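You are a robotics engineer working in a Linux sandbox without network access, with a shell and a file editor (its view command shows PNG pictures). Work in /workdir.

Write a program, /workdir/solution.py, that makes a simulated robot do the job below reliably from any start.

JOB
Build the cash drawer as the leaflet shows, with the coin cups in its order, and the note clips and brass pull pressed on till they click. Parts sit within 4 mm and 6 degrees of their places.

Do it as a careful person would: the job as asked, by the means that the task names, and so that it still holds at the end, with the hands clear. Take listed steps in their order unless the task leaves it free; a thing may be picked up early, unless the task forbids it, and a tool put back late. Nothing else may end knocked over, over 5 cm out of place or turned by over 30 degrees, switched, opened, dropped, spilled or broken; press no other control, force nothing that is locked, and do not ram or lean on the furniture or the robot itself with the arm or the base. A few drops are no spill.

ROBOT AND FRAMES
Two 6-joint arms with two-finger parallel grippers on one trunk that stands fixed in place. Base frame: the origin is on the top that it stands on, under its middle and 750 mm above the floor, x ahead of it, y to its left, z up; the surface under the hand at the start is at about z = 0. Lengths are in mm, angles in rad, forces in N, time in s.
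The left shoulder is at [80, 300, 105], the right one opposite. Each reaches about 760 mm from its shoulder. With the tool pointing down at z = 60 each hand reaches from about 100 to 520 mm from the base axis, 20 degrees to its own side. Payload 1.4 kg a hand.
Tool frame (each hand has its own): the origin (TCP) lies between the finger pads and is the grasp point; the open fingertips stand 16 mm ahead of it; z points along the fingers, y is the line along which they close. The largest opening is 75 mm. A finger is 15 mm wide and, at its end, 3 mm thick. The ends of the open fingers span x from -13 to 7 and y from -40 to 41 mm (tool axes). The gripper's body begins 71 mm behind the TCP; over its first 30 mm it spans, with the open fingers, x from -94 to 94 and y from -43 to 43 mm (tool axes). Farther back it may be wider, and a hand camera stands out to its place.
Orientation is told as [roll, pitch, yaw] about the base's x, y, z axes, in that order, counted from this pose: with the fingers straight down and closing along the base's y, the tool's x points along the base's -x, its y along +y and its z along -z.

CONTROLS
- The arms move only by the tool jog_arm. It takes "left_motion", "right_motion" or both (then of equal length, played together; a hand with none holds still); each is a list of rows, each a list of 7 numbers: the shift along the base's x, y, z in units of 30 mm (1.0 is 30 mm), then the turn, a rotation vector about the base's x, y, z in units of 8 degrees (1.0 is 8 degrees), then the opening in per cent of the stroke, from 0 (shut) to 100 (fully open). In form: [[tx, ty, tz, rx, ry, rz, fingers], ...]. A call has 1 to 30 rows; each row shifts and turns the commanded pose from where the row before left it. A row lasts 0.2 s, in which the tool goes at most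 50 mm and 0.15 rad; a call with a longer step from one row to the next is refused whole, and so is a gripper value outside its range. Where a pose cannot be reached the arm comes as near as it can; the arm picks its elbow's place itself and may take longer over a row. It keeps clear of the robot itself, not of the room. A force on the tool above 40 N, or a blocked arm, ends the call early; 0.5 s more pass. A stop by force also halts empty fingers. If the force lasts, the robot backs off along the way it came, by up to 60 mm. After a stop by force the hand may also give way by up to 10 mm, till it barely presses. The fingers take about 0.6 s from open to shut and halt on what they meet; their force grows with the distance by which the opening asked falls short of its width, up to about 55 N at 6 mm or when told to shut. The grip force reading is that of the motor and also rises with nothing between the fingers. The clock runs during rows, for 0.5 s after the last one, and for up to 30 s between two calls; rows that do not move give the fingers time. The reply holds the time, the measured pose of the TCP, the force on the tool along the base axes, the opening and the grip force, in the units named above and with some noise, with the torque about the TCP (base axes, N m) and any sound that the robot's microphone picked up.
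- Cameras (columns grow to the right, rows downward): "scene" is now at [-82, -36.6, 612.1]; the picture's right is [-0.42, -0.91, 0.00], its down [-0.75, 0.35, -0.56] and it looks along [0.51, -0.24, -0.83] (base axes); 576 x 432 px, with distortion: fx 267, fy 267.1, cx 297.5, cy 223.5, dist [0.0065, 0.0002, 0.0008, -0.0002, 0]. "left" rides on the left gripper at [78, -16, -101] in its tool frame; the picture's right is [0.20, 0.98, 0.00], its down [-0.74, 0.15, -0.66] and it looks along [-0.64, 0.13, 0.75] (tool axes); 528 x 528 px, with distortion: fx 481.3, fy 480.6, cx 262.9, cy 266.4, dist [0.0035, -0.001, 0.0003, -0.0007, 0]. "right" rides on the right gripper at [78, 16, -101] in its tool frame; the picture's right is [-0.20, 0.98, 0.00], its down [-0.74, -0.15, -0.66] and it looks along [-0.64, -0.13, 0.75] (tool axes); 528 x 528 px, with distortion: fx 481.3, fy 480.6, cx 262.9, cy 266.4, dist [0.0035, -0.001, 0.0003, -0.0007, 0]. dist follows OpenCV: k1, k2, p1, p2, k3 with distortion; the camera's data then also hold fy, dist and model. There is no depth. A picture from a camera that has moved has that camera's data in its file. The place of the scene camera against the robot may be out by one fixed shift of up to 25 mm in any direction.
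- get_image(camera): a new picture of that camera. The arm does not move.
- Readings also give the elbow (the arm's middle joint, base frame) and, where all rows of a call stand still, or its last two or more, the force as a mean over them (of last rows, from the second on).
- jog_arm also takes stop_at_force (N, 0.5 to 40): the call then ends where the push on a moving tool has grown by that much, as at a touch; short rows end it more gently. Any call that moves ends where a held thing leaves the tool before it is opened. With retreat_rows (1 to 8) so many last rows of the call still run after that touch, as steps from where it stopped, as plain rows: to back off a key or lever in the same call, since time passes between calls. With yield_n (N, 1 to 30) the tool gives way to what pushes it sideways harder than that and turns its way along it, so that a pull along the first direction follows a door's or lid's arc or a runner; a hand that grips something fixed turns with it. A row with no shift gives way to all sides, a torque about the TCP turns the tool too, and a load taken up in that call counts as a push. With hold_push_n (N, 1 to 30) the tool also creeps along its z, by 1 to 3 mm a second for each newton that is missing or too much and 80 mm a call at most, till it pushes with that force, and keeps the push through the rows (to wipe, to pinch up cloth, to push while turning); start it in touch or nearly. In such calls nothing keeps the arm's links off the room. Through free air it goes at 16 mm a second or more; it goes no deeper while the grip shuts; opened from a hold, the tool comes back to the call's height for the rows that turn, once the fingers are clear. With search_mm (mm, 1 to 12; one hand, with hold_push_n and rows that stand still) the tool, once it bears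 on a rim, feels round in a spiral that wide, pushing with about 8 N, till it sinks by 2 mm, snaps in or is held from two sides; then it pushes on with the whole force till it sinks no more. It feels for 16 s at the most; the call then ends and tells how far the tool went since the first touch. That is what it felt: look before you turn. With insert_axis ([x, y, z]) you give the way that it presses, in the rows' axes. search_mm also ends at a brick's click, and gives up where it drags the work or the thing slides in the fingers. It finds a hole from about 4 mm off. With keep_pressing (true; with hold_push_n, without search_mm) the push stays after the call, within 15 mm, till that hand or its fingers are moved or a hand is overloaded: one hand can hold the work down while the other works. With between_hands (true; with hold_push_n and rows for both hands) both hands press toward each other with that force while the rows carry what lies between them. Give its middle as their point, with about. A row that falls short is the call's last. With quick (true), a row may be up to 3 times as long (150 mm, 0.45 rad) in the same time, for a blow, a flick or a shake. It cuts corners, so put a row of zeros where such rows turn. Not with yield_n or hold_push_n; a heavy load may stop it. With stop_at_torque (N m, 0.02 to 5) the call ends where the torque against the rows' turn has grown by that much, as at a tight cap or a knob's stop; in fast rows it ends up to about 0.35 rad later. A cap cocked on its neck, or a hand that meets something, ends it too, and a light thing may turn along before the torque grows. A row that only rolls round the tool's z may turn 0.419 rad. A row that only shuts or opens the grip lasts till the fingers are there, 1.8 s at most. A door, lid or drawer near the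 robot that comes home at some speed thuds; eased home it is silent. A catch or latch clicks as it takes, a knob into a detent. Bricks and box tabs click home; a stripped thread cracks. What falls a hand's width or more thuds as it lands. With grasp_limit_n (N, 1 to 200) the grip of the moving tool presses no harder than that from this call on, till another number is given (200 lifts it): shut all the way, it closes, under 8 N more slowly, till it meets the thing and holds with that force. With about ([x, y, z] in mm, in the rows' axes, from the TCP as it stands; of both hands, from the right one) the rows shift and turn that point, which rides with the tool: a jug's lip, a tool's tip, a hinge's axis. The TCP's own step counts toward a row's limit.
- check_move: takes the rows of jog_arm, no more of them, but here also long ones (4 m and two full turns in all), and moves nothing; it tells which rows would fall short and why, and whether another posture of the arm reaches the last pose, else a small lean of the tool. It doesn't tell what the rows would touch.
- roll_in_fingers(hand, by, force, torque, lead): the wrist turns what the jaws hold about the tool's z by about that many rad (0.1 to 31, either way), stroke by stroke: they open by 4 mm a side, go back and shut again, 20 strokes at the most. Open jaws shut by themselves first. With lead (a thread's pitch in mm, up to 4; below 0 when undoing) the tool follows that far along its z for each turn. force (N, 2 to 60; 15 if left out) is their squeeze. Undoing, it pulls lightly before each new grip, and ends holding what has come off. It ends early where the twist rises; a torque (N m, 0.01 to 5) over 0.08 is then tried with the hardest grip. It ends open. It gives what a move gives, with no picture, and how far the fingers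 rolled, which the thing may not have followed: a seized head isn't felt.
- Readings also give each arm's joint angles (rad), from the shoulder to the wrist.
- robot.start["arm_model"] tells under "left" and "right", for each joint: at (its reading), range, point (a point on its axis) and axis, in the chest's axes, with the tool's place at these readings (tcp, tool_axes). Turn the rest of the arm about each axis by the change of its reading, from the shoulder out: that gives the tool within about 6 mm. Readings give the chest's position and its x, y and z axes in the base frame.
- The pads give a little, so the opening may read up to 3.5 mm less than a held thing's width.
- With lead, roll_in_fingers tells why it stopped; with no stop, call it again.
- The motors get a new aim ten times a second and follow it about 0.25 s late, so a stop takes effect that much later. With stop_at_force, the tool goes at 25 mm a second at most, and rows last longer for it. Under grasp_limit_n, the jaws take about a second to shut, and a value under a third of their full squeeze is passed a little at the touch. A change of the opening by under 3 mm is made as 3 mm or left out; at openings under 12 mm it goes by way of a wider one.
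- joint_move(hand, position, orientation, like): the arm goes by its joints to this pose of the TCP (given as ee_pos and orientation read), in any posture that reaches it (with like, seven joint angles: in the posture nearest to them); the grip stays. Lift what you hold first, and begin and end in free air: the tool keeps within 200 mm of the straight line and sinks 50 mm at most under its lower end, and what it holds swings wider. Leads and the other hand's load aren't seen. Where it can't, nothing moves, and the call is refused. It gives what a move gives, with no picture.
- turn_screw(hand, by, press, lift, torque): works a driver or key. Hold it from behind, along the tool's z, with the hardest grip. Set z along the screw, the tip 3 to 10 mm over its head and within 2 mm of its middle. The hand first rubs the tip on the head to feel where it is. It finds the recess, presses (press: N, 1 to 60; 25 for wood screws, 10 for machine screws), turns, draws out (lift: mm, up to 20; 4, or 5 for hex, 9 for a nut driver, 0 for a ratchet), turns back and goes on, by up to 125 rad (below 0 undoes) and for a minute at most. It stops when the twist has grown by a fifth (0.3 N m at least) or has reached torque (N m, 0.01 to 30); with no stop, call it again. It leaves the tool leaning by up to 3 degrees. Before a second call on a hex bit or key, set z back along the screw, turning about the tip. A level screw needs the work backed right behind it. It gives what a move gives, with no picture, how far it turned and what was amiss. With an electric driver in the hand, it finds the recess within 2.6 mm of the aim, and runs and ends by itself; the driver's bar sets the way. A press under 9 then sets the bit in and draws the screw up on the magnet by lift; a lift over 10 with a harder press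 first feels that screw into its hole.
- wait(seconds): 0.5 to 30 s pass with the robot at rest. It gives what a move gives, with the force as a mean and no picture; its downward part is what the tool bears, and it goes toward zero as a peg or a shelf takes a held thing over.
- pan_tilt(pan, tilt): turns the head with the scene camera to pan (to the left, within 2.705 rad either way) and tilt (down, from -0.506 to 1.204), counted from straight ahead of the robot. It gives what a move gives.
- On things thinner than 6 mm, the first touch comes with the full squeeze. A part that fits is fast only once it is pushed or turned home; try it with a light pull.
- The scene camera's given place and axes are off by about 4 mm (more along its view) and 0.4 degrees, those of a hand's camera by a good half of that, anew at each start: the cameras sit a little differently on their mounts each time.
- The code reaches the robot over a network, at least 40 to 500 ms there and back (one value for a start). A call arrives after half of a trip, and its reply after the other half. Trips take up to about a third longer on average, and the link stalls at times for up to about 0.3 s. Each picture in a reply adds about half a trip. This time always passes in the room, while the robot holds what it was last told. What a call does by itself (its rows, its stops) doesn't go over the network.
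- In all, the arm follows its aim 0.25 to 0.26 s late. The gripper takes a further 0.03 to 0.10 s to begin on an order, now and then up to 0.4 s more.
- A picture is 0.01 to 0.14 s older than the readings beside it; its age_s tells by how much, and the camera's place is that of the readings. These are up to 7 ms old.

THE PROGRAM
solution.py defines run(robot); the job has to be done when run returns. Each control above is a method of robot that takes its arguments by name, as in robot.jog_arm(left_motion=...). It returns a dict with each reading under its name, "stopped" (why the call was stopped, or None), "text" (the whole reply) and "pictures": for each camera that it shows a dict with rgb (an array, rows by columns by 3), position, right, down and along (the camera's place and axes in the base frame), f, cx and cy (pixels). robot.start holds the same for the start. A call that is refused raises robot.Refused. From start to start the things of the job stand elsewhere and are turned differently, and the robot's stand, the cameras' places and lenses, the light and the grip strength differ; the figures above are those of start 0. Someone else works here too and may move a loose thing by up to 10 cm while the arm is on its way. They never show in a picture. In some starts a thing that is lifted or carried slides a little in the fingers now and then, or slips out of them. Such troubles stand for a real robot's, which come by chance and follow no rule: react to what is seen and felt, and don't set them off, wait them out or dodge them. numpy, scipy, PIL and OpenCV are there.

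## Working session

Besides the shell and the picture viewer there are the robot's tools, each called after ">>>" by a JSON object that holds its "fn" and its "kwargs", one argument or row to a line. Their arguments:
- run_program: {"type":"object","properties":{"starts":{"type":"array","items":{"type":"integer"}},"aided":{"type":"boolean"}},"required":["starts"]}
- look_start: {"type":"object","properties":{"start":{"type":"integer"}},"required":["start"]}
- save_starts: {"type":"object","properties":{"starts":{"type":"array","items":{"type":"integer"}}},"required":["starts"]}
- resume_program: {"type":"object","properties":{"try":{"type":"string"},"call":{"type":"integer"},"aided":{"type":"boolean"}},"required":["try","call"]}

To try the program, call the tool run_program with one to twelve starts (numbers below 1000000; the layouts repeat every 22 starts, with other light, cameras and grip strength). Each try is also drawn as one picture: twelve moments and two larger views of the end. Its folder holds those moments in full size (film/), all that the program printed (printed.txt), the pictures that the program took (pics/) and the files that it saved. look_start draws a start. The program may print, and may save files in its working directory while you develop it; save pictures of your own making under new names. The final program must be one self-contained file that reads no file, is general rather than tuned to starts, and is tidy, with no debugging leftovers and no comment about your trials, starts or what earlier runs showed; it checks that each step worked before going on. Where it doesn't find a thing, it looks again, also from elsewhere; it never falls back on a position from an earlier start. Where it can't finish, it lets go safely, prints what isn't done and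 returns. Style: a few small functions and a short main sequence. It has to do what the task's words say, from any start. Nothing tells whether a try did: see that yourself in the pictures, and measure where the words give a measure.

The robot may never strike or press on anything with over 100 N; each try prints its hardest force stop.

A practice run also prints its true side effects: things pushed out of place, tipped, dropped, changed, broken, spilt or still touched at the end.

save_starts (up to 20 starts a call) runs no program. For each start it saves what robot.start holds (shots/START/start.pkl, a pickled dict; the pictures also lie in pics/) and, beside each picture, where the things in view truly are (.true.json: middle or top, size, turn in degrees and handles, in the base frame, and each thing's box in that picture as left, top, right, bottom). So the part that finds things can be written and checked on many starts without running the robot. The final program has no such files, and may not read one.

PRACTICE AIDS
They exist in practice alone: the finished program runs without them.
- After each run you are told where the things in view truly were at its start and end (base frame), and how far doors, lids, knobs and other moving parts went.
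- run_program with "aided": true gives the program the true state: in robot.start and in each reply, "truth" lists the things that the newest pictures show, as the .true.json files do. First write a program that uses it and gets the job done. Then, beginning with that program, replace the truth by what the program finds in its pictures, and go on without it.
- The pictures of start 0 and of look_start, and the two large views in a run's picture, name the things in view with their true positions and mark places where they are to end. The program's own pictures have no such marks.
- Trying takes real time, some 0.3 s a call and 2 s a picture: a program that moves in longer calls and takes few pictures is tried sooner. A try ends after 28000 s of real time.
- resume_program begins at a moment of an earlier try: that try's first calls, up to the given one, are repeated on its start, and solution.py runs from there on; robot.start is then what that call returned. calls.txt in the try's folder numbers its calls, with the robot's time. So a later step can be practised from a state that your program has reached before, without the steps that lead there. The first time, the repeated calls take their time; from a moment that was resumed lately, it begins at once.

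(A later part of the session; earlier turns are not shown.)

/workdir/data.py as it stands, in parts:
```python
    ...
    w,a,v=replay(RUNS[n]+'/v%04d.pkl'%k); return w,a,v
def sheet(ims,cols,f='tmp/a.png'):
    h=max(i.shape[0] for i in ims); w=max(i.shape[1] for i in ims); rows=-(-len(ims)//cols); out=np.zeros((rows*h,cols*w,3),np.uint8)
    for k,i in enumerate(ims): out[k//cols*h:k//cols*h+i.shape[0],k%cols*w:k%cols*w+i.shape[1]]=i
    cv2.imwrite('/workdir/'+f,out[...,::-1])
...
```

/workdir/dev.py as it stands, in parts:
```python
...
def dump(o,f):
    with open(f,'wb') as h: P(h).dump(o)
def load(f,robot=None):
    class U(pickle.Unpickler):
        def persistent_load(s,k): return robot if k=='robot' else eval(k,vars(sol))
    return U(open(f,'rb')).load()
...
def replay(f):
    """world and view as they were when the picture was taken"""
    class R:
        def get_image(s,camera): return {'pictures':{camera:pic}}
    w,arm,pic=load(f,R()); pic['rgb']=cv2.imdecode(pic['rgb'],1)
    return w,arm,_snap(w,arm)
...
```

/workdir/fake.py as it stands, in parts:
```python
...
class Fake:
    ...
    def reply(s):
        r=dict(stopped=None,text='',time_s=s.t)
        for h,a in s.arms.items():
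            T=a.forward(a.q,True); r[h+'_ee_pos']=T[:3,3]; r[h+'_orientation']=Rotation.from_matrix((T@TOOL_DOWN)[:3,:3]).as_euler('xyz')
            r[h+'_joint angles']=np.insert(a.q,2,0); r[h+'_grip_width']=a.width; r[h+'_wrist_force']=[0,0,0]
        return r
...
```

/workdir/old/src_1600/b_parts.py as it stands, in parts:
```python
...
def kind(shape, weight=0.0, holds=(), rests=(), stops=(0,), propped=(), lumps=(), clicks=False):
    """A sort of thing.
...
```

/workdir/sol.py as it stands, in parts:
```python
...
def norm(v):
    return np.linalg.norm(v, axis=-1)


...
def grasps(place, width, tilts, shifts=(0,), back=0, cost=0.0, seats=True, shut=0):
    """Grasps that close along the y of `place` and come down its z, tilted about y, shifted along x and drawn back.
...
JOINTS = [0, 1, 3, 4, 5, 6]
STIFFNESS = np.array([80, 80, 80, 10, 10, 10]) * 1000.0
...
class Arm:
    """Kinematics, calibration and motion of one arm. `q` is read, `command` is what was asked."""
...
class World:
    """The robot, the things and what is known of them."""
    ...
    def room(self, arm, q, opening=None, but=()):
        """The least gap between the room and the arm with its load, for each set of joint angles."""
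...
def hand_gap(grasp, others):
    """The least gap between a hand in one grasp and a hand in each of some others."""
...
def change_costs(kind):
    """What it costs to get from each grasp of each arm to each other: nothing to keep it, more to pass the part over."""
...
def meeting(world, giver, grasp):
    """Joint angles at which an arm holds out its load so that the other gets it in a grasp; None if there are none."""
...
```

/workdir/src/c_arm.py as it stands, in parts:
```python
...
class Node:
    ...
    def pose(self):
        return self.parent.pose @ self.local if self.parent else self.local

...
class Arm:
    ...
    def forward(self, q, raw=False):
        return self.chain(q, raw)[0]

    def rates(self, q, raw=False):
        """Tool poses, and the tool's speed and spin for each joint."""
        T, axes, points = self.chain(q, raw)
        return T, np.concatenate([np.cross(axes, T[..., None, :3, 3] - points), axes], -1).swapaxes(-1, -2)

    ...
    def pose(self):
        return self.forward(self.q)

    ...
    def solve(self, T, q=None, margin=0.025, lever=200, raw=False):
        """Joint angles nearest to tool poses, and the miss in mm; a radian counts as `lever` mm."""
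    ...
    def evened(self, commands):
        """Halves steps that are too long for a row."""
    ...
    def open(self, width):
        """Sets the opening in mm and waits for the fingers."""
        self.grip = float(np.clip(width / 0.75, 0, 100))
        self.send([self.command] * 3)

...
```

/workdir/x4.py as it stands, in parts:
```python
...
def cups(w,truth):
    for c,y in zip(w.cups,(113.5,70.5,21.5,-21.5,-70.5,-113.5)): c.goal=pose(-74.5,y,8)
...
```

```bash
cd /workdir; cat runs/032_start5/log.txt | cut -c1-300 | head -60
```

```text
CHECK0 {'stopped': None, 'text': 'every row is in reach', 'every row is in reach': ''}
CHECK1 right hand would fall short: row 1, 2, 3, 4, 5, 6 (row 1: joint 4 at its end (1 is at the shoulder); short by 29.0 mm and 0.0 rad; no clear posture reaches the last pose from here)
ref q [ 0.295  0.087  1.489  1.286  1.559 -0.009] cmd-q [ 5 13 11 14 11  9]
ref q [ 0.296  0.09   1.488  1.287  1.562 -0.005] cmd-q [ 4 10 12 13  8  5]
top 1.490 q [ 0.296  0.093  1.489  1.478  1.565 -0.006] cmd-q [ 4  7 11 12  5  6]
  back q [ 0.297  0.094  1.482  1.293  1.566 -0.005] cmd-q [ 3  6 18  7  4  5]
top 1.505 q [ 0.296  0.093  1.494  1.491  1.568 -0.01 ] cmd-q [ 4  7  6 14  2 10]
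  back q [ 0.296  0.096  1.486  1.288  1.564 -0.007] cmd-q [ 4  4 14 12  6  7]
top 1.515 q [ 0.296  0.096  1.487  1.507  1.566 -0.01 ] cmd-q [ 4  4 13  8  4 10]
  back q [ 0.297  0.087  1.492  1.283  1.565 -0.01 ] cmd-q [ 3 13  8 17  5 10]
top 1.525 q [ 0.297  0.094  1.491  1.52   1.57  -0.005] cmd-q [3 6 9 5 0 5]
  back q [ 0.296  0.093  1.487  1.285  1.565 -0.007] cmd-q [ 4  7 13 15  5  7]
top 1.535 q [ 0.301  0.094  1.496  1.521  1.57  -0.001] cmd-q [-1  6  4 14  0  1]
  back q [ 0.296  0.09   1.493  1.281  1.565 -0.008] cmd-q [ 4 10  7 19  5  8]
JM 1.1000000000000014 ['time_s: 56.5']
jm q [ 0.297  0.091  1.493  1.285  1.566 -0.007] cmd-q [ 3  9  7 15  4  7]
after jm q [ 0.297  0.084  1.494  1.285  1.564 -0.007] cmd-q [ 3 16  6 15  6  7]
JM 1.0999999999999943 ['time_s: 61.8']
jm same q [ 0.297  0.084  1.495  1.285  1.564 -0.007] cmd-q [ 3 16  5 15  6  7]
after jm q [ 0.298  0.093  1.485  1.29   1.565 -0.002] cmd-q [ 2  7 15 10  5  2]
JM 1.4000000000000057 ['time_s: 67.5']
jm far q [0.806 0.29  1.318 1.296 1.643 0.455] cmd-q [ -6  10 -18   4  27  45]
after jm q [ 0.289  0.088  1.494  1.282  1.557 -0.011] cmd-q [11 12  6 18 13 11]
JM 1.0999999999999943 ['time_s: 73.6']
jm lim q [ 0.296  0.09   1.493  1.492  1.563 -0.008] cmd-q [ 4 10  7 38  7  8]
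after jm q [ 0.293  0.092  1.49   1.293  1.561 -0.011] cmd-q [ 7  8 10  7  9 11]
top6 2.020 q [0.297 0.091 1.496 1.293 1.565 2.009] cmd-q [ 3  9  4  7  5 11]
  back q [ 0.294  0.087  1.486  1.295  1.559 -0.008] cmd-q [ 6 13 14  5 11  8]
top6 2.040 q [0.296 0.09  1.489 1.296 1.563 2.021] cmd-q [ 4 10 11  4  7 19]
  back q [ 0.296  0.088  1.493  1.285  1.562 -0.013] cmd-q [ 4 12  7 15  8 13]
top6 2.058 q [0.297 0.094 1.491 1.297 1.564 2.023] cmd-q [ 3  6  9  3  6 35]
  back q [ 0.294  0.088  1.498  1.277  1.564 -0.008] cmd-q [ 6 12  2 23  6  8]
END t=117 calls=44 real=72 cpu=1
```

```bash
cd /workdir; cat >> dev.py <<'E'
_read=Arm.read
def read(a,reply):
    _read(a,reply)
    if isinstance(a.robot,Proxy) and hasattr(a,'command'):
        a.raw=np.r_[reply[a.side+'_wrist_force'],reply[a.side+'_moment'],np.array(reply[a.side+'_joint angles'])[JOINTS]]
Arm.read=read
_send=Arm.send
def send(a,commands):
    try: _send(a,commands)
    finally:
        if hasattr(a,'raw'):
            with open('wrench.txt','a') as f:
                moving=norm(np.array(commands[-1])-commands[-2]) if len(commands)>1 else 1
                print(a.robot.n,int(a.side=='right'),a.load.kind.weight if a.load else 0,moving,*np.round(np.r_[a.q,a.command,a.raw,a.rates(a.q,raw=True)[1].T@(a.raw[:6]*[1,1,1,1000,1000,1000])/STIFFNESS],4),file=f)
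Arm.send=send
E
cat > hook.py <<'E'
def _run(robot):
    np.set_printoptions(precision=3)
    w=World(robot); a=w.arms[1]; rnd=np.random.default_rng(1)
    for arm in w.arms: arm.send(arm.evened([arm.q+[0,-.3,0,-.1,0,0]]*2))
    def state(t):
        tau=a.rates(a.q,raw=True)[1].T@(a.raw[:6]*[1,1,1,1000,1000,1000])/STIFFNESS
        print(t,robot.n,'q',a.q,'cmd-q',np.round((a.command-a.q)*1000).astype(int),'tau',np.round(tau*1000).astype(int),'real-q',np.round((a.raw[6:]-a.q)*1000).astype(int))
    base=np.array([0.3,0.1,1.5,1.3,1.57,0])
    def go(q,n=6,still=1): a.send(a.evened(list(np.linspace(a.command,q,n+1)[1:])+[q]*still))
    for k in range(30):
        while 1:
            q=base+rnd.uniform(-1,1,6)*[.9,.6,.7,.2,.4,1.5]; T=a.forward(q)
            if T[2,3]>170 and T[0,3]<380 and T[1,3]<-60: break
        go(q,8,1+2*(k%2)); state('free')
    go(base); 
    for top in 1.54,1.55,1.56,1.58:
        a.limits[3,1]=2
        q=base.copy(); q[3]=top
        go(q); state('top %.3f'%top); go(base); state('  back'); a.send([a.command]*3); state('  still')
sol.run=_run
E
```

```text
(no output)
```

>>> {"fn": "run_program", "kwargs": {
  "starts": [18]
}}

```text
start 18: the program ran to its end; ended at 152 s after 48 calls; force stops 0; side effects: none; picture: runs/033_start18/film.png
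truly, at the start (base frame, mm): notched cross rail middle [346.0, -560.0, 23.0], turned -90.0 degrees; drawer divider middle [270.0, -560.0, 29.0], turned -90.0 degrees; drawer divider middle [308.0, -560.0, 29.0], turned -90.0 degrees; grooved back board middle [388.0, -560.0, 32.0], turned -90.0 degrees; oak drawer front middle [440.0, -560.0, 41.0], turned -90.0 degrees; coin cup middle [312.0, 105.0, 27.0], turned -48.0 degrees; coin cup middle [157.0, 166.0, 27.0], turned -93.0 degrees; coin cup middle [336.0, -12.0, 27.0], turned -93.0 degrees; coin cup middle [159.0, -307.0, 27.0], turned -127.0 degrees; coin cup middle [256.0, 8.0, 27.0], turned 179.0 degrees; coin cup middle [94.0, 46.0, 27.0], turned -166.0 degrees; note clip middle [398.0, 50.0, 13.0], turned 94.0 degrees; note clip middle [438.0, 145.0, 35.0], turned -38.0 degrees; note clip middle [112.0, -131.0, 13.0], turned 172.0 degrees; brass edge pull middle [409.0, -7.0, 23.0], turned -90.0 degrees; yellow plug middle [331.0, 280.0, 7.0], turned -90.0 degrees
truly, at the end (base frame, mm): notched cross rail middle [346.0, -560.0, 23.0], turned -90.0 degrees; drawer divider middle [308.0, -560.0, 29.0], turned -90.0 degrees; grooved back board middle [388.0, -560.0, 32.0], turned -90.0 degrees; oak drawer front middle [440.0, -560.0, 41.0], turned -90.0 degrees; coin cup middle [312.0, 105.0, 27.0], turned -48.0 degrees; coin cup middle [157.0, 166.0, 27.0], turned -93.0 degrees; coin cup middle [336.0, -12.0, 27.0], turned -93.0 degrees; coin cup middle [159.0, -307.0, 27.0], turned -127.0 degrees; coin cup middle [256.0, 8.0, 27.0], turned 179.0 degrees; coin cup middle [94.0, 46.0, 27.0], turned -166.0 degrees; note clip middle [398.0, 50.0, 13.0], turned 94.0 degrees; note clip middle [438.0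, 145.0, 35.0], turned -38.0 degrees; note clip middle [112.0, -131.0, 13.0], turned 172.0 degrees; brass edge pull middle [409.0, -7.0, 23.0], turned -90.0 degrees; cash drawer case middle [339.0, -215.0, 30.0], turned -90.0 degrees; yellow plug middle [331.0, 280.0, 7.0], turned -90.0 degrees
  still 48 q [ 0.297  0.095  1.515  1.259  1.563 -0.005] cmd-q [  3   5 -15  41   7   5] tau [ -2  -7 -11 -30   2  -5] real-q [ 0 -2  3 -2 -1  0]
END t=152 calls=48 real=96 cpu=1
```

```bash
cd /workdir; cat runs/033_start18/log.txt | cut -c1-200 | head -60
```

```text
free 3 q [ 0.893 -0.019  1.586  1.123  1.767  0.109] cmd-q [ -3  10 -17 -12   6   5] tau [ -4  11  30 172   3  -9] real-q [-1  0  1 -1 -1  1]
free 4 q [ 0.334 -0.351  1.659  1.399  1.667  1.24 ] cmd-q [ -5 -10  14  12  -7  12] tau [   8   -4  -17 -103  -43   16] real-q [-2 -2  3 -1  0 -3]
free 5 q [-0.091 -0.487  1.694  1.399  1.833 -0.632] cmd-q [-16  -4  10 -11   6 -22] tau [  5  -6 -15 -54 -21   3] real-q [ 0  0  1 -1 -2 -2]
free 6 q [ 0.893 -0.429  1.946  1.178  1.482 -0.555] cmd-q [  3   4  10 -13 -12   5] tau [ -3  -9 -14 -17  33 -13] real-q [ 1  0  2 -2  2  0]
free 7 q [ 0.651 -0.292  1.367  1.115  1.39  -0.246] cmd-q [ -7   7 -13 -13 -10  10] tau [  4  11  22 120  -6   8] real-q [ 0 -1  3 -1 -1  0]
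free 8 q [-0.405  0.238  1.331  1.376  1.682 -0.199] cmd-q [-5 21  2 14 11 -7] tau [  1  -7  -3  10 -12   7] real-q [ 2 -1  1 -1  0  0]
free 9 q [ 0.65  -0.343  1.337  1.29   1.688 -0.138] cmd-q [  7  -3 -10 -21  14   6] tau [-6 12 18 83 21 -9] real-q [ 1 -1  2 -2  1  0]
free 10 q [-0.394 -0.268  1.215  1.243  1.431  0.222] cmd-q [ -8  11 -18 -17 -10   8] tau [ 11  13  25 148 -37   2] real-q [ 0 -1  1  0  0  0]
free 11 q [ 0.646  0.087  0.93   1.276  1.345 -1.083] cmd-q [ -5  14 -22  19  -5 -18] tau [ -2  13  23 155   4  26] real-q [ 2 -1  2 -2  2  1]
free 13 q [-0.362 -0.225  1.581  1.266  1.793  0.307] cmd-q [ -8  -8   6 -11  10   9] tau [  6  -4 -17 -93 -24   3] real-q [ 1  0  0  1 -1  0]
free 14 q [-0.531 -0.264  1.731  1.316  1.313  1.341] cmd-q [ -8 -12  13  12 -17  15] tau [  -3   -5  -22 -120  -14   17] real-q [ 0 -1  2  0  1  1]
free 15 q [-0.506 -0.289  1.08   1.325  1.526  1.366] cmd-q [-11  -1 -12 -10   4   6] tau [ 11  11  15  75 -42 -19] real-q [ 0  1  0  0  1 -1]
free 16 q [-0.392 -0.078  0.949  1.33   1.393 -0.686] cmd-q [  5  11 -18   9 -15 -21] tau [-6  4  9 59 26  9] real-q [ 1  1 -1  2  2  0]
free 17 q [-0.086 -0.378  1.832  1.346  1.644 -1.389] cmd-q [ 4 -4  5 14 11 -8] tau [  0  -5 -16 -84  11  -9] real-q [ 0 -1  1  0 -2  0]
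free 18 q [-0.201 -0.017  1.471  1.433  1.439 -1.422] cmd-q [ -9  15 -22  21 -16 -14] tau [  4  12  26 118 -27  27] real-q [-1  0 -1  2 -1  0]
free 19 q [ 0.886 -0.429  0.947  1.463  1.76  -0.493] cmd-q [  1   3 -17  22  13   6] tau [-5  9 12 55 30 -6] real-q [ 1  0  1  1 -1  1]
free 20 q [-0.346 -0.05   1.274  1.456  1.521 -1.243] cmd-q [-16  14   1  -6 -16 -11] tau [  6 -11 -13 -32 -14   4] real-q [-1 -1  0  1 -1 -1]
free 21 q [ 0.514 -0.19   1.35   1.465  1.682  0.249] cmd-q [  2 -10   9  14   7   6] tau [  -4   -2  -15 -113   19   -5] real-q [-1 -2  3 -2 -1 -1]
free 22 q [-0.451 -0.44   1.119  1.168  1.977 -1.471] cmd-q [-32   3 -23 -13 -20 -21] tau [  6   7  15  92 -41  17] real-q [-3  0 -2  1 -3  1]
free 23 q [ 0.056 -0.424  1.691  1.127  1.237 -1.263] cmd-q [  3  -6   5  -8 -12   3] tau [ -2  -2 -11 -63  13 -13] real-q [ 0  0  0  0  0 -1]
free 24 q [ 0.734 -0.352  1.912  1.425  1.302  0.365] cmd-q [ 9  4 17  8 10 16] tau [ -6  -5  -8 -20  24 -13] real-q [ 3 -1  1 -1  2  2]
free 25 q [-0.242 -0.217  1.506  1.322  1.546  0.13 ] cmd-q [ -4   9 -15 -13   8  -7] tau [  7  10  19  91 -36   8] real-q [-1 -1  2 -1 -1  1]
free 26 q [ 0.892 -0.427  1.946  1.415  1.89   0.478] cmd-q [  8 -11  13  10  19  15] tau [ -1  -2 -15 -83  23  -6] real-q [ 0 -2  2 -1 -2 -2]
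free 27 q [-0.307  0.019  1.43   1.362  1.485  0.531] cmd-q [ -4  11 -15  -9 -11  -4] tau [  2   3  15 100   4  -3] real-q [ 2  0  1 -1  0  1]
free 28 q [ 0.557 -0.151  1.782  1.199  1.438  0.137] cmd-q [  6 -15  13 -12 -10 -12] tau [  -8   -5  -21 -100   27    4] real-q [0 1 2 0 0 1]
free 29 q [0.62  0.012 1.404 1.368 1.426 0.052] cmd-q [  7  15 -21  15  -9 -12] tau [ -2  12  26 125  28  -3] real-q [ 0  0 -1  0  0  0]
free 30 q [-0.409 -0.018  1.006  1.336  1.618 -1.09 ] cmd-q [ -4 -10 -14 -13  11 -15] tau [  0   8   6  18 -12  10] real-q [-1 -1  3 -3  0 -1]
free 31 q [ 0.691  0.156  1.39   1.452  1.838 -0.846] cmd-q [-2 12  2 15 16  9] tau [ -3  -7  -9 -26  24 -12] real-q [ 0 -1  1 -2  2  0]
free 33 q [-0.559 -0.292  1.246  1.332  1.471  1.133] cmd-q [ -5 -10 -11 -19 -10  15] tau [  1  11  16  76  15 -12] real-q [0 1 0 0 2 1]
free 35 q [-0.455 -0.133  1.169  1.384  1.45  -1.23 ] cmd-q [  6   8 -11  14   7  -9] tau [-4  6 10 54 11 11] real-q [1 0 0 0 0 0]
top 1.540 37 q [ 0.295  0.091  1.493  1.525  1.564 -0.01 ] cmd-q [ 5  9  7 15  6 10] tau [-2 -5 -4  3  7 -8] real-q [ 0  0  1 -1  0  1]
  back 38 q [ 0.296  0.094  1.493  1.321  1.562 -0.007] cmd-q [  4   6   7 -21   8   7] tau [-1 -3  4 58  0 -7] real-q [1 0 1 0 0 0]
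  still 39 q [ 0.297  0.093  1.494  1.319  1.563 -0.005] cmd-q [  3   7   6 -19   7   5] tau [ 1  0  7 62 -7 -1] real-q [-2  1  0  0 -1  0]
   [40] right hand out of reach, approached as far as the arm can: row 6 (row 6: joint 4 at its end (1 is at the shoulder); short by 3.0 mm and 0.017 rad)
top 1.550 40 q [ 0.296  0.095  1.497  1.517  1.566 -0.009] cmd-q [ 4  5  3 33  4  9] tau [  0  -6 -14 -60  -5  -3] real-q [-1 -1  2 -2  0  0]
  back 41 q [ 0.296  0.093  1.503  1.296  1.561 -0.006] cmd-q [ 4  7 -3  4  9  6] tau [  0  -7 -10 -24   2  -8] real-q [-1  0  0  1 -1 -1]
  still 42 q [ 0.296  0.095  1.501  1.293  1.56  -0.006] cmd-q [ 4  5 -1  7 10  6] tau [ -3  -9 -13 -34  10  -7] real-q [-1 -2  2 -1  2  1]
top 1.560 43 q [ 0.295  0.093  1.517  1.518  1.564 -0.009] cmd-q [  5   7 -17  42   6   9] tau [  0  -6 -11 -46  -3  -2] real-q [0 0 0 0 0 0]
  back 44 q [ 0.298  0.093  1.516  1.294  1.563 -0.004] cmd-q [  2   7 -16   6   7   4] tau [-1  2  9 66  2  0] real-q [-1  1 -1 -1 -1 -1]
  still 45 q [ 0.298  0.094  1.515  1.294  1.563 -0.004] cmd-q [  2   6 -15   6   7   4] tau [-3  7 11 49 11 -5] real-q [-1  0  0 -1 -1 -1]
   [46] right hand out of reach, approached as far as the arm can: row 6 (row 6: joint 4 at its end (1 is at the shoulder); short by 6.0 mm and 0.035 rad)
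top 1.580 46 q [ 0.296  0.094  1.515  1.519  1.566 -0.008] cmd-q [  4   6 -15  61   4   8] tau [-1 -4 -3 -3  1 -6] real-q [ 1 -1  2 -1  0 -1]
  back 47 q [ 0.297  0.094  1.517  1.259  1.563 -0.005] cmd-q [  3   6 -17  41   7   5] tau [ -2  -3  -7 -29   0  -1] real-q [ 0 -1  1 -1 -1  0]
  still 48 q [ 0.297  0.095  1.515  1.259  1.563 -0.005] cmd-q [  3   5 -15  41   7   5] tau [ -2  -7 -11 -30   2  -5] real-q [ 0 -2  3 -2 -1  0]
END t=152 calls=48 real=96 cpu=1
```

```bash
cd /workdir; grep -v "^  fit" runs/030_start8/log.txt | sed -n '/^LEG oak front/,/LEAFLET/p' | grep -v "weigh\|locate\|examine" | cut -c1-130 | head -120
```

```text
LEG oak front  right grasp 20 tilt 0 skew 0 -> home tilt 0 1s
 hold [415] width 17.8 (0.3 -0.7 -0.3 | -0.02 -0.14 0.03)
   in hand [417] (-0.4 0.0 0.1 | -0.60 -0.35 -0.21) off (215.4 -345.4 27.9 | 0.47 0.70 0.09)
   in hand [420] (-0.4 0.0 0.2 | -0.55 -0.40 -0.25) off (1.0 -2.1 72.4 | -0.36 -0.18 0.02)
   in hand [422] (-0.4 0.0 0.2 | -0.55 -0.47 -0.24) off (0.9 -0.4 63.7 | 0.04 -0.19 -0.10)
  [424] aim -0.3 0.3 47 (-0.4 -1.0 54.1 | 0.01 -0.26 -0.23) F 4 4 11
   in hand [425] (-0.5 0.0 0.4 | -0.57 -1.13 -0.16) off (-0.9 -1.0 54.0 | 0.57 -0.22 -0.16)
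   in hand [427] (-0.5 0.0 0.4 | -0.44 -1.18 -0.18) off (-0.4 -2.0 54.6 | 0.65 -0.30 -0.20)
   blocked at 56.5 (-0.4 -1.7 54.3 | 0.78 -0.26 -0.16)
  [428] aim -0.0 0.0 62 (-1.7 -2.6 59.5 | 0.04 0.19 0.03) F -3 -4 -6
  [430] aim -0.0 0.2 45 (0.3 -0.2 53.5 | 0.12 -0.16 -0.17) F 1 3 11
   in hand [431] (-0.5 0.0 0.5 | -0.25 -1.78 -0.17) off (0.2 -0.8 54.1 | 0.57 -0.45 -0.26)
   in hand [433] (-0.4 0.0 0.4 | -0.19 -1.73 -0.13) off (0.5 -1.7 54.8 | 0.59 -0.44 -0.39)
   blocked at 56.5 (0.6 -1.4 54.4 | 0.75 -0.41 -0.34)
  [434] aim -1.1 0.0 62 (-2.3 -3.4 59.4 | -0.05 0.22 -0.16) F -2 -3 -5
  [436] aim -1.2 0.1 44 (-1.4 -0.9 53.7 | -0.03 -0.29 -0.29) F 2 5 12
   in hand [437] (-0.5 0.0 0.7 | -0.26 -2.87 -0.11) off (-1.4 -1.5 53.9 | 0.80 -0.29 -0.31)
   in hand [439] (-0.5 0.0 0.8 | -0.48 -2.79 -0.05) off (-1.1 -2.7 54.5 | 0.70 -0.02 -0.54)
   blocked at 56.5 (-1.1 -2.5 54.3 | 0.80 0.01 -0.51)
  [440] aim -0.0 -1.1 61 (-2.3 -3.1 60.2 | -0.00 0.53 -0.17) F -2 -3 -6
  [443] aim -0.2 -0.3 42 (0.2 -1.4 53.3 | 0.03 -0.39 -0.06) F 2 3 12
   in hand [444] (-0.3 0.0 0.8 | -0.17 -3.66 -0.08) off (1.0 -2.9 54.0 | 0.62 -0.88 -0.23)
   in hand [446] (-0.3 0.0 0.7 | -0.10 -3.71 -0.08) off (1.1 -3.5 54.8 | 0.66 -0.89 -0.22)
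   blocked at 56.8 (1.1 -3.2 54.4 | 0.82 -0.86 -0.17)
  [447] aim 0.0 1.1 62 (0.8 -1.8 59.7 | -0.18 -0.02 -0.08) F -3 -4 -5
  [449] aim 0.3 1.4 42 (0.7 -0.6 45.6 | -0.16 -0.00 0.16) F 1 2 8
   in hand [450] (0.0 0.0 1.3 | -0.17 -7.13 0.04) off (0.4 -1.3 45.5 | 2.98 0.05 -0.13)
   in hand [452] (0.0 0.0 1.4 | -0.47 -7.90 0.03) off (0.3 -1.6 46.1 | 3.79 0.44 -0.15)
   blocked at 56.7 (0.3 -1.6 46.1 | 3.79 0.44 -0.15)
  [453] aim 1.1 -0.8 62 (1.4 -3.3 59.5 | 0.03 0.27 -0.40) F -2 -4 -5
  [455] aim 1.2 -0.7 41 (3.1 -2.0 53.2 | 0.53 -0.39 -0.62) F 2 6 16
   in hand [456] (0.1 0.0 1.2 | -0.15 -8.26 -0.09) off (2.8 -2.6 54.0 | 0.70 -0.76 -0.25)
   in hand [458] (0.1 0.0 1.2 | -0.08 -8.22 -0.11) off (3.0 -3.6 54.9 | 0.59 -0.83 -0.37)
   blocked at 56.8 (3.0 -3.3 54.4 | 0.82 -0.78 -0.31)
  [459] aim -1.1 -1.9 62 (-1.4 -4.9 60.2 | -0.02 -0.04 -0.04) F -2 -4 -6
  [461] aim -1.4 -1.2 41 (0.1 -2.9 53.0 | 0.26 -0.90 -0.13) F 1 4 13
   in hand [462] (0.1 0.0 1.3 | -0.09 -9.04 -0.11) off (-0.0 -4.1 53.7 | 0.68 -0.93 -0.29)
   in hand [464] (0.2 0.0 1.2 | -0.06 -9.04 -0.08) off (0.8 -5.7 54.7 | 0.66 -0.83 -0.57)
   blocked at 56.8 (0.8 -5.5 54.3 | 0.85 -0.79 -0.52)
  [465] aim -1.1 0.3 62 (-0.9 -2.2 60.7 | -0.09 -0.02 -0.27) F -3 -4 -5
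  [467] aim -1.5 0.6 41 (0.4 -0.5 53.1 | 0.17 -0.93 -0.45) F 2 7 14
   in hand [468] (0.3 0.0 1.3 | -0.06 -9.77 -0.05) off (0.2 -1.3 53.9 | 0.60 -1.01 -0.49)
   in hand [470] (0.3 0.0 1.2 | -0.05 -9.80 -0.03) off (0.5 -2.4 54.8 | 0.66 -0.92 -0.55)
   blocked at 56.9 (0.6 -2.2 54.4 | 0.88 -0.88 -0.49)
  [471] aim 1.1 -1.9 62 (2.4 -4.7 60.6 | -0.11 0.25 0.02) F -4 -4 -5
  [474] aim 0.8 -1.2 41 (2.1 -2.7 53.2 | 0.17 -0.71 -0.30) F 1 3 13
   in hand [475] (0.3 0.0 1.4 | -0.07 -10.66 -0.04) off (2.0 -4.0 54.0 | 0.64 -0.77 -0.46)
   in hand [477] (0.3 0.0 1.3 | -0.06 -10.68 -0.04) off (2.5 -5.1 54.8 | 0.67 -0.64 -0.66)
   blocked at 57.0 (2.5 -4.8 54.4 | 0.92 -0.59 -0.60)
  [478] aim 1.1 0.3 62 (2.4 -2.4 60.5 | 0.01 0.16 -0.20) F -3 -4 -5
  [480] aim 1.1 0.3 41 (2.8 0.1 53.2 | 0.28 -0.62 -0.42) F 2 6 13
   in hand [481] (0.3 0.0 1.4 | -0.08 -11.54 -0.04) off (2.5 -0.6 53.8 | 0.77 -0.66 -0.46)
   in hand [483] (0.4 0.0 1.3 | -0.05 -11.57 -0.02) off (2.8 -1.5 54.9 | 0.70 -0.60 -0.68)
   blocked at 57.2 (2.8 -1.3 54.4 | 0.97 -0.56 -0.61)
  [484] aim -2.2 -0.8 62 (-2.0 -2.7 60.1 | 0.06 0.02 -0.24) F -3 -4 -5
  [486] aim -2.2 -0.4 41 (-1.1 -0.8 53.1 | 0.21 -0.55 -0.20) F 2 4 14
   in hand [487] (0.3 0.0 1.5 | -0.09 -12.60 -0.07) off (-1.4 -1.9 53.6 | 0.83 -0.51 -0.34)
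   in hand [489] (0.2 0.0 1.7 | -0.37 -12.67 0.01) off (-0.8 -3.2 54.7 | 0.86 -0.10 -0.75)
   blocked at 57.3 (-0.7 -3.0 54.3 | 1.08 -0.05 -0.69)
  [490] aim 0.0 -3.0 62 (1.3 -4.1 60.2 | -0.13 0.18 0.41) F -3 -3 -5
  [493] aim -0.2 -2.5 41 (1.0 -3.5 52.9 | 0.05 -0.27 -0.20) F 2 4 13
   in hand [494] (0.4 0.0 1.6 | -0.14 -13.84 -0.07) off (1.0 -4.5 53.9 | 0.84 -0.55 -0.22)
   in hand [496] (0.4 0.0 1.5 | -0.07 -13.97 -0.08) off (1.5 -5.7 54.8 | 1.03 -0.53 -0.40)
   blocked at 58.0 (1.5 -5.5 54.4 | 1.30 -0.48 -0.34)
  [497] aim 0.0 1.4 63 (0.7 -0.7 62.0 | 0.30 0.01 -0.10) F -2 -5 -6
  [499] aim -0.0 1.6 42 (1.4 0.3 53.0 | -0.05 -0.68 -0.25) F 2 5 13
   in hand [500] (0.6 0.0 1.7 | -0.06 -15.11 -0.06) off (1.2 -0.2 53.8 | 0.73 -0.81 -0.22)
   in hand [502] (0.6 0.0 1.6 | -0.03 -15.13 -0.04) off (1.4 -1.0 54.6 | 0.72 -0.77 -0.26)
   blocked at 57.1 (1.4 -0.8 54.3 | 0.96 -0.73 -0.21)
  [503] aim 2.2 -0.8 62 (4.2 -2.7 60.4 | 0.34 0.18 0.20) F -4 -3 -5
  [506] aim 1.6 -0.4 41 (3.8 -0.9 53.3 | 0.29 -0.46 -0.34) F 3 4 13
   in hand [507] (0.6 0.0 1.6 | -0.07 -16.08 -0.03) off (4.3 -1.9 54.0 | 0.84 -0.56 -0.50)
   in hand [509] (0.7 0.0 1.5 | -0.05 -16.17 -0.02) off (4.9 -3.0 54.9 | 0.89 -0.47 -0.64)
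   blocked at 57.9 (5.0 -2.8 54.4 | 1.23 -0.42 -0.57)
  [510] aim -2.2 -1.9 63 (0.5 -3.1 63.2 | 0.33 -0.07 -0.06) F -1 -3 -5
oak front: it has swung too far in the fingers
RECOVER [511] [('left', 75.0, False), ('right', 17.8, True)]
LOCATED oak front [523] (233.0 -169.4 95.7 | -0.12 0.28 -2.58)
LEG oak front  right grasp 20 tilt 0 skew 0 -> home tilt 0 0s
 hold [535] width 17.6 (-1.0 -0.1 1.5 | -0.24 0.25 0.19)
   in hand [537] (-0.4 0.1 -1.9 | 0.04 -0.90 -0.29) off (9.7 -1.6 81.1 | 0.32 0.45 -2.40)
   in hand [540] (-0.6 0.1 -1.7 | 0.04 -1.06 -0.38) off (1.8 -1.1 74.6 | 0.13 0.00 -0.20)
   in hand [542] (-0.5 0.1 -1.7 | 0.02 -1.03 -0.36) off (1.2 0.6 62.5 | 0.21 -0.19 -0.10)
  [546] aim 0.5 0.0 47 (3.2 -3.6 54.1 | -0.18 0.26 -0.18) F 2 4 9
   in hand [547] (-0.6 0.1 -1.5 | 0.04 -1.82 -0.24) off (2.4 -2.9 54.3 | 0.62 0.27 -0.07)
   in hand [549] (-0.6 0.1 -1.5 | 0.04 -1.80 -0.21) off (3.6 -4.7 55.0 | 0.53 0.37 -0.44)
   blocked at 56.6 (3.7 -4.3 54.5 | 0.74 0.43 -0.39)
  [550] aim -0.0 0.0 62 (0.5 -0.5 61.0 | 0.13 0.39 -0.04) F -2 -6 -5
  [551] aim -0.4 0.3 45 (0.8 -0.6 47.8 | 0.11 0.04 0.00) F 4 0 4
   in hand [552] (-0.2 0.1 -1.1 | 0.08 -5.26 -0.13) off (1.0 -1.5 47.7 | 3.20 -0.06 -0.29)
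   in hand [554] (-0.3 0.1 -1.0 | -0.00 -5.49 -0.11) off (2.1 -1.9 47.6 | 3.66 0.14 -0.47)
   blocked at 57.8 (2.1 -1.9 47.6 | 3.66 0.14 -0.47)
  [555] aim -1.1 -0.8 63 (-0.1 -0.7 61.7 | 0.20 0.35 0.28) F -2 -4 -5
  [557] aim -1.5 -1.0 45 (0.6 -0.6 53.7 | -0.04 -0.28 0.36) F 2 4 11
   in hand [558] (-0.0 0.1 -1.1 | -0.00 -6.21 -0.05) off (0.5 -1.1 54.1 | 0.63 -0.32 0.20)
   in hand [560] (0.0 0.1 -1.2 | 0.01 -6.24 -0.00) off (1.7 -2.3 54.9 | 0.67 -0.28 -0.10)
   blocked at 56.9 (1.7 -2.0 54.4 | 0.89 -0.23 -0.04)
  [561] aim -0.0 -1.9 62 (0.2 -1.7 61.1 | 0.13 0.11 0.30) F -2 -4 -5
  [562] aim -0.2 -2.0 43 (2.6 -4.0 53.5 | 0.29 -0.31 -0.59) F 1 7 14
   in hand [563] (-0.0 0.1 -1.0 | -0.02 -6.86 -0.06) off (1.8 -4.5 54.0 | 0.59 -0.26 -0.38)
   in hand [565] (-0.0 0.1 -1.0 | -0.03 -6.91 -0.07) off (4.3 -7.2 54.6 | 0.65 -0.22 -0.81)
   blocked at 56.5 (4.3 -7.0 54.3 | 0.79 -0.18 -0.77)
  [566] aim -0.0 0.3 62 (0.8 0.6 61.7 | 0.09 0.09 0.18) F -3 -4 -5
  [567] aim -0.5 0.1 42 (1.2 1.0 53.5 | 0.24 -0.83 -0.04) F 2 4 14
   in hand [568] (0.0 0.1 -0.9 | -0.02 -7.55 -0.06) off (1.2 0.2 54.0 | 0.64 -0.93 -0.18)
   in hand [570] (0.1 0.1 -0.9 | -0.02 -7.49 -0.06) off (2.2 -1.6 54.4 | 0.61 -0.57 0.07)
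   blocked at 56.3 (2.2 -1.5 54.2 | 0.72 -0.55 0.10)
  [571] aim 1.1 -0.8 61 (1.7 -0.3 61.0 | 0.20 0.01 0.29) F -2 -5 -6
  [572] aim 0.7 -1.0 40 (3.5 -3.3 53.5 | 0.19 -0.46 -0.70) F 2 4 14
   in hand [573] (0.2 0.1 -0.9 | -0.04 -8.14 -0.09) off (3.1 -4.1 54.1 | 0.58 -0.44 -0.60)
   in hand [575] (0.2 0.1 -0.9 | -0.03 -8.19 -0.09) off (3.8 -5.6 54.8 | 0.56 -0.37 -0.91)
   blocked at 56.6 (3.8 -5.3 54.4 | 0.77 -0.32 -0.86)
  [576] aim -1.1 -1.9 62 (-0.4 -2.4 61.5 | 0.04 0.15 -0.05) F -4 -4 -6
  [577] aim -1.6 -1.6 41 (-0.4 -2.3 53.7 | 0.14 -0.59 -0.20) F 3 4 14
   in hand [578] (0.1 0.1 -0.7 | 0.04 -9.11 -0.14) off (-0.6 -3.4 53.9 | 0.65 -0.67 -0.29)
   in hand [580] (0.2 0.1 -0.7 | 0.00 -9.08 -0.08) off (1.3 -5.9 54.5 | 0.54 -0.51 -0.65)
   blocked at 56.2 (1.3 -5.7 54.3 | 0.69 -0.48 -0.61)
  [581] aim -1.1 0.3 61 (0.5 -0.8 61.5 | 0.07 0.10 0.01) F -2 -5 -6
  [583] aim -1.3 0.7 40 (0.1 -2.1 45.6 | -0.63 0.19 0.30) F 2 3 7
   in hand [584] (0.6 0.1 -0.1 | -0.30 -12.97 0.15) off (0.3 -2.2 45.4 | 2.99 0.36 0.08)
```

```bash
cd /workdir; cat > x10.py <<'E'
import sys
from dev import *
r=sys.argv[1]; ims=[]
for n in sys.argv[2:]:
    w,arm,v=replay('runs/%s/v%04d.pkl'%(r,int(n)))
    im=v.rgb[::-1,::-1] if arm else v.rgb
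    im=cv2.resize(im,None,fx=1.5,fy=1.5,interpolation=cv2.INTER_CUBIC)
    ims.append(im)
h=max(i.shape[0] for i in ims)
cv2.imwrite('tmp/a.png',np.hstack([np.pad(i,((0,h-i.shape[0]),(0,0),(0,0))) for i in ims])[...,::-1])
E
python x10.py 030_start8 427 452
```

```text
(no output)
```

View /workdir/tmp/a.png

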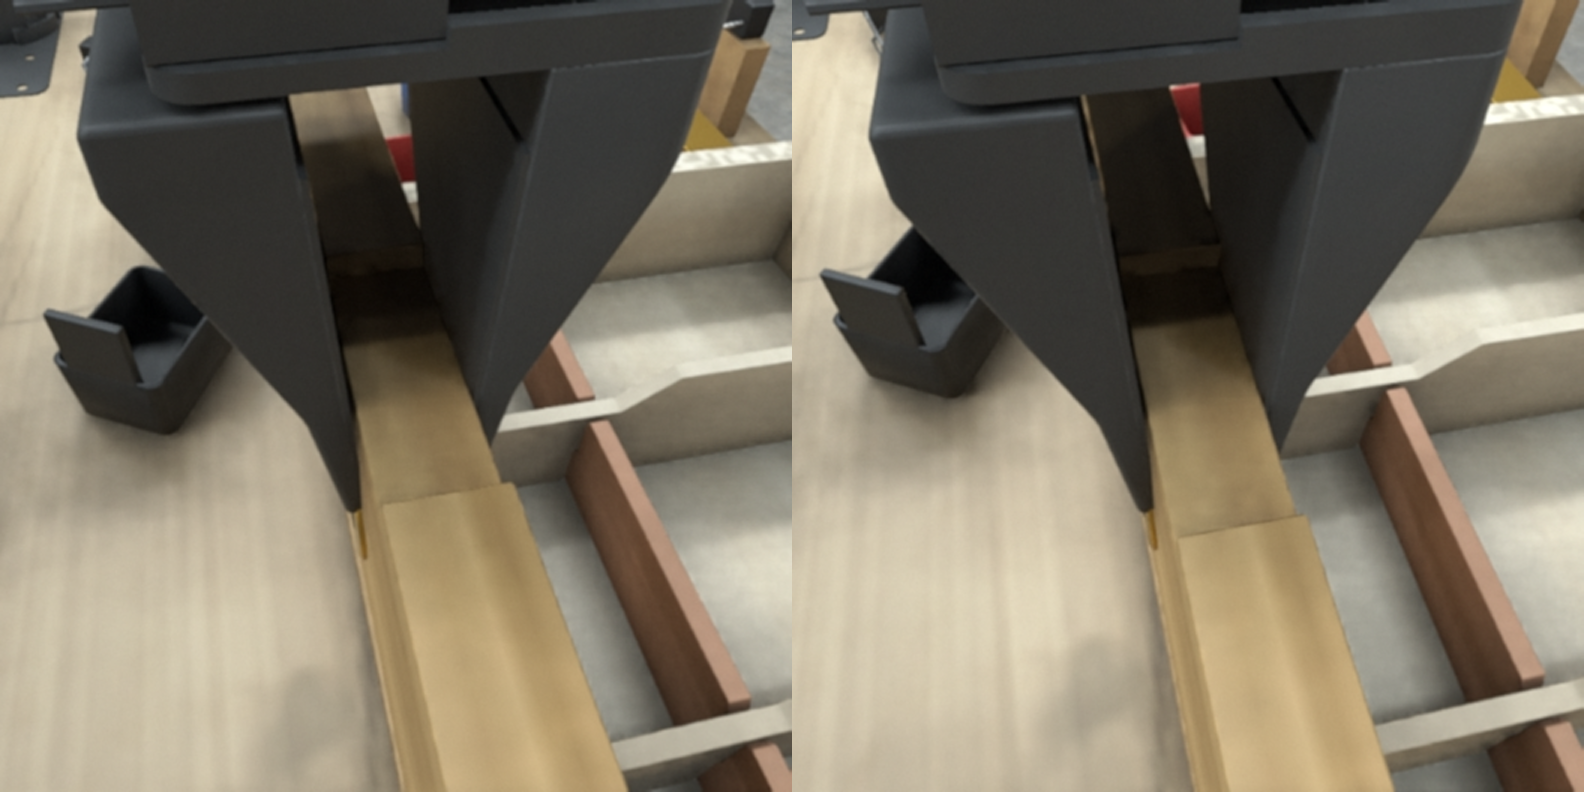

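```bash
cd /workdir; grep -h -A2 "would meet" runs/0*/log.txt | grep -v "^  fit\|^--" | cut -c1-260 | head -24
```

```text
   [1295] left hand out of reach, approached as far as the arm can: row 2 (row 2: the arm would meet the robot's body; short by 4.0 mm and 0.0 rad)
   [682] left hand out of reach, approached as far as the arm can: row 12 (row 12: the arm would meet the other arm; short by 21.0 mm and 0.035 rad)
FOLLOW FAILED from [ 1.17  0.7   0.97  0.99  1.13 -0.25] to [1.64 0.92 0.48 1.07 1.57 0.48] at [1.39 0.74 0.51 1.15 1.33 0.14] cmd [1.64 0.94 0.48 1.09 1.55 0.47] (113.6 -227.2 229.1 | -157.96 37.85 112.42)
TRAVEL FAILED the left arm was held back [682] left [1.39 0.74 0.51 1.15 1.33 0.14] (113.6 -227.2 229.1 | -157.96 37.85 112.42) -> [1.64 0.92 0.48 1.07 1.57 0.48] (0.7 -267.6 147.9 | -159.07 30.87 120.75) room [ 19.13 -15.83]
```

```bash
cd /workdir; cat > hook.py <<'E'
def _run(robot):
    np.set_printoptions(precision=2)
    w=World(robot); L,R=w.arms; rnd=np.random.default_rng(1)
    for arm in w.arms:
        arm.limits+=[.012,-.012]
        arm.send(arm.evened([arm.q+[0,-.3,0,-.1,0,0]]*2))
    def go(a,q,n=8,still=2): a.send(a.evened(list(np.linspace(a.command,q,n+1)[1:])+[q]*still))
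    def check(a,qs):
        T=a.forward(np.vstack([a.command,qs]),raw=True)
        turns=Rotation.from_matrix(T[1:,:3,:3]@T[:-1,:3,:3].swapaxes(1,2)).as_rotvec(degrees=True)
        return robot.check_move(**{a.side+'_motion':np.c_[np.diff(T[:,:3,3],axis=0)/30,turns/8,np.full(len(qs),a.grip)].tolist()})['text']
    def state(a,t): print(t,robot.n,'cmd-q',np.round((a.command-a.q)*1000).astype(int))
    def jm(a,q):
        T=a.forward(q,raw=True); o=Rotation.from_matrix((T@inv(TOOL_DOWN))[:3,:3]).as_euler('xyz')
        a.read(robot.joint_move(hand=a.side,position=T[:3,3].tolist(),orientation=o.tolist(),like=np.insert(q,2,0.0).tolist())); a.command=q
    P=np.r_[PARKED,0]
    def cycle(a): go(a,P+[.1,-.1,-.1,-.1,-.1,-.1]); go(a,P,6,3)
    go(R,P,20); cycle(R); state(R,'ref'); cycle(R); state(R,'ref')
    for k in range(3):
        R.command=R.command+rnd.normal(size=6)*.03; cycle(R); state(R,'desynced'); jm(R,P); state(R,'jm'); cycle(R); state(R,'resynced')
    base=np.array([1.0,0,1.6,1.2,1.57,0]); go(L,base,12)
    out=[]
    while len(out)<150:
        T=pose(rnd.uniform(-20,190),rnd.uniform(-330,160),rnd.uniform(10,200),yaw=rnd.uniform(-180,180))@pose(roll=rnd.normal()*15,pitch=rnd.normal()*15)@TOOL_DOWN
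        q,miss=L.solve(T,margin=.05)
        if miss>1 or not -10<w.room(L,q[None],75)[0]<45 : continue
        qs=np.linspace(base,q,7)[1:]; t=check(L,qs); out.append((qs,t))
    pickle.dump((out,R.q),open('probe.pkl','wb'))
    res=[]
    for part in w.clips[0],w.cups[0],w.pull,w.boards[1],w.boards[2]:
        kind=part.kind; n=len(kind.grasps); C=change_costs(kind)[:n,n:]; pairs=np.argwhere(C<np.inf); done=0
        for i,j in pairs[rnd.permutation(len(pairs))][:30]:
            g,h=kind.grasps[i],kind.grasps[j]
            part.put(inv(g.pose),np.eye(6),R); R.load=part; R.grasp=g
            q=meeting(w,R,h); R.load=None
            if q is None: continue
            go(L,np.r_[.3,-.2,1.4,1.2,1.57,0],14); R.grip=g.width/.75; go(R,q,25)
            T=R.forward(q)@inv(g.pose)@h.pose; q2=L.solve(T@pose(z=-60),margin=.1)[0]; qs=L.solve(np.array([T@pose(z=z) for z in(-60,-45,-30,-20,-10,0,10,20,30)]),q2)[0]
            L.grip=(h.width+12)/.75; L.send([L.command]*3)
            t=check(L,np.vstack([np.linspace(L.command,q2,6)[1:-1],qs])); print(part.name,i,j,'gap %.0f'%hand_gap(g,[h])[0],'angle %.0f'%np.degrees(np.arccos(g.pose[:3,2]@h.pose[:3,2])),t[:170])
            done+=1
            if done==(8 if kind is CLIP else 3): break
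sol.run=_run
E
```

```text
(no output)
```

>>> {"fn": "run_program", "kwargs": {
  "starts": [18]
}}

```text
start 18: the program ran to its end; ended at 323 s after 257 calls; force stops 0; side effects: none; picture: runs/034_start18/film.png
truly, at the start (base frame, mm): notched cross rail middle [346.0, -560.0, 23.0], turned -90.0 degrees; drawer divider middle [270.0, -560.0, 29.0], turned -90.0 degrees; drawer divider middle [308.0, -560.0, 29.0], turned -90.0 degrees; grooved back board middle [388.0, -560.0, 32.0], turned -90.0 degrees; oak drawer front middle [440.0, -560.0, 41.0], turned -90.0 degrees; coin cup middle [312.0, 105.0, 27.0], turned -48.0 degrees; coin cup middle [157.0, 166.0, 27.0], turned -93.0 degrees; coin cup middle [336.0, -12.0, 27.0], turned -93.0 degrees; coin cup middle [159.0, -307.0, 27.0], turned -127.0 degrees; coin cup middle [256.0, 8.0, 27.0], turned 179.0 degrees; coin cup middle [94.0, 46.0, 27.0], turned -166.0 degrees; note clip middle [398.0, 50.0, 13.0], turned 94.0 degrees; note clip middle [438.0, 145.0, 35.0], turned -38.0 degrees; note clip middle [112.0, -131.0, 13.0], turned 172.0 degrees; brass edge pull middle [409.0, -7.0, 23.0], turned -90.0 degrees; yellow plug middle [331.0, 280.0, 7.0], turned -90.0 degrees
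truly, at the end (base frame, mm): notched cross rail middle [346.0, -560.0, 23.0], turned -90.0 degrees; drawer divider middle [308.0, -560.0, 29.0], turned -90.0 degrees; grooved back board middle [388.0, -560.0, 32.0], turned -90.0 degrees; oak drawer front middle [440.0, -560.0, 41.0], turned -90.0 degrees; coin cup middle [312.0, 105.0, 27.0], turned -48.0 degrees; coin cup middle [157.0, 166.0, 27.0], turned -93.0 degrees; coin cup middle [336.0, -12.0, 27.0], turned -93.0 degrees; coin cup middle [159.0, -307.0, 27.0], turned -127.0 degrees; coin cup middle [256.0, 8.0, 27.0], turned 179.0 degrees; coin cup middle [94.0, 46.0, 27.0], turned -166.0 degrees; note clip middle [398.0, 50.0, 13.0], turned 94.0 degrees; note clip middle [438.0, 145.0, 35.0], turned -38.0 degrees; note clip middle [112.0, -131.0, 13.0], turned 172.0 degrees; brass edge pull middle [409.0, -7.0, 23.0], turned -90.0 degrees; yellow plug middle [331.0, 200.0, 7.0], turned -90.0 degrees; yellow plug middle [331.0, 280.0, 7.0], turned -90.0 degrees
divider 47 7 gap 26 angle 98 every row is in reach
END t=323 calls=257 real=218 cpu=11
```

```bash
cd /workdir; cat runs/034_start18/log.txt | cut -c1-230 | head -60
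```

```text
ref 5 cmd-q [-8 10 13 13  9  8]
ref 7 cmd-q [-7 15  8 12  8 10]
desynced 9 cmd-q [  3  36  24 -28  38  19]
jm 10 cmd-q [  1  12  11 -19  15  12]
resynced 12 cmd-q [-5 13 10 14 14 10]
desynced 14 cmd-q [-23  28  24  23  14  25]
jm 15 cmd-q [-9 13 12 13  8 12]
resynced 17 cmd-q [-6 12 12 13 11  8]
desynced 19 cmd-q [-26   7  -5  33  10   1]
jm 20 cmd-q [-8  6 -4 10  8  0]
resynced 22 cmd-q [-5 13  7 15 13 11]
  meeting grasp 3 None 0s
  meeting grasp 9 [ 0.41 -0.01  1.64  0.75  1.01  1.15] 0s
note clip 35 9 gap 30 angle 90 every row is in reach
  meeting grasp 8 None 0s
  meeting grasp 9 [ 0.69 -0.01  1.45  0.94  1.3  -1.72] 0s
note clip 32 9 gap 30 angle 98 every row is in reach
  meeting grasp 15 None 0s
  meeting grasp 17 [0.18 0.29 1.77 1.06 0.81 1.65] 0s
note clip 25 17 gap 30 angle 90 every row is in reach
  meeting grasp 13 [ 0.18 -0.04  1.99  1.01  0.85  1.92] 0s
note clip 23 13 gap 30 angle 101 every row is in reach
  meeting grasp 17 [ 0.52  0.21  1.54  0.67  0.97 -1.43] 0s
note clip 34 17 gap 26 angle 90 every row is in reach
  meeting grasp 7 [ 0.85 -0.34  2.02  0.74  0.88  0.33] 0s
note clip 24 7 gap 20 angle 90 every row is in reach
  meeting grasp 4 [ 1.6  -0.27  1.87  1.01  1.81 -1.84] 0s
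note clip 27 4 gap 24 angle 86 every row is in reach
  meeting grasp 10 [0.19 0.23 2.07 1.   0.52 1.83] 0s
note clip 25 10 gap 30 angle 90 every row is in reach
  meeting grasp 3 None 0s
  meeting grasp 2 [ 0.75 -0.02  1.53  1.06  0.95 -1.27] 0s
red cup 60 2 gap 19 angle 76 every row is in reach
  meeting grasp 10 [ 0.52  0.24  1.39  0.69  0.75 -0.68] 0s
red cup 23 10 gap 21 angle 136 every row is in reach
  meeting grasp 4 [0.48 0.16 1.65 1.09 1.07 1.43] 0s
red cup 63 4 gap 24 angle 60 every row is in reach
  meeting grasp 47 [ 0.38 -0.15  1.59  0.79  0.84 -0.85] 0s
brass pull 109 47 gap 21 angle 136 every row is in reach
  meeting grasp 65 [ 0.27 -0.11  1.57  0.95  0.6  -1.19] 0s
brass pull 107 65 gap 16 angle 145 every row is in reach
  meeting grasp 6 [ 0.67 -0.34  2.28 -0.14  1.18  0.84] 0s
brass pull 85 6 gap 10 angle 148 every row is in reach
  meeting grasp 40 None 0s
  meeting grasp 15 [0.58 0.01 1.63 1.   0.84 0.72] 0s
cross rail 52 15 gap 10 angle 90 every row is in reach
  meeting grasp 40 None 0s
  meeting grasp 6 [ 0.47 -0.06  1.65  0.81  1.14  0.85] 0s
cross rail 52 6 gap 9 angle 90 every row is in reach
  meeting grasp 34 [0.55 0.13 1.31 1.03 1.13 0.21] 0s
cross rail 42 34 gap 26 angle 98 every row is in reach
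  meeting grasp 7 [ 0.78 -0.38  1.97  0.47  1.39  0.57] 0s
divider 45 7 gap 20 angle 94 every row is in reach
  meeting grasp 4 None 0s
  meeting grasp 11 [ 1.21 -0.43  2.51 -0.01  1.47 -1.89] 0s
divider 42 11 gap 23 angle 90 every row is in reach
  meeting grasp 5 None 0s
  meeting grasp 3 None 0s
  meeting grasp 7 [0.53 0.12 1.32 1.   1.09 0.29] 0s
divider 47 7 gap 26 angle 98 every row is in reach
```

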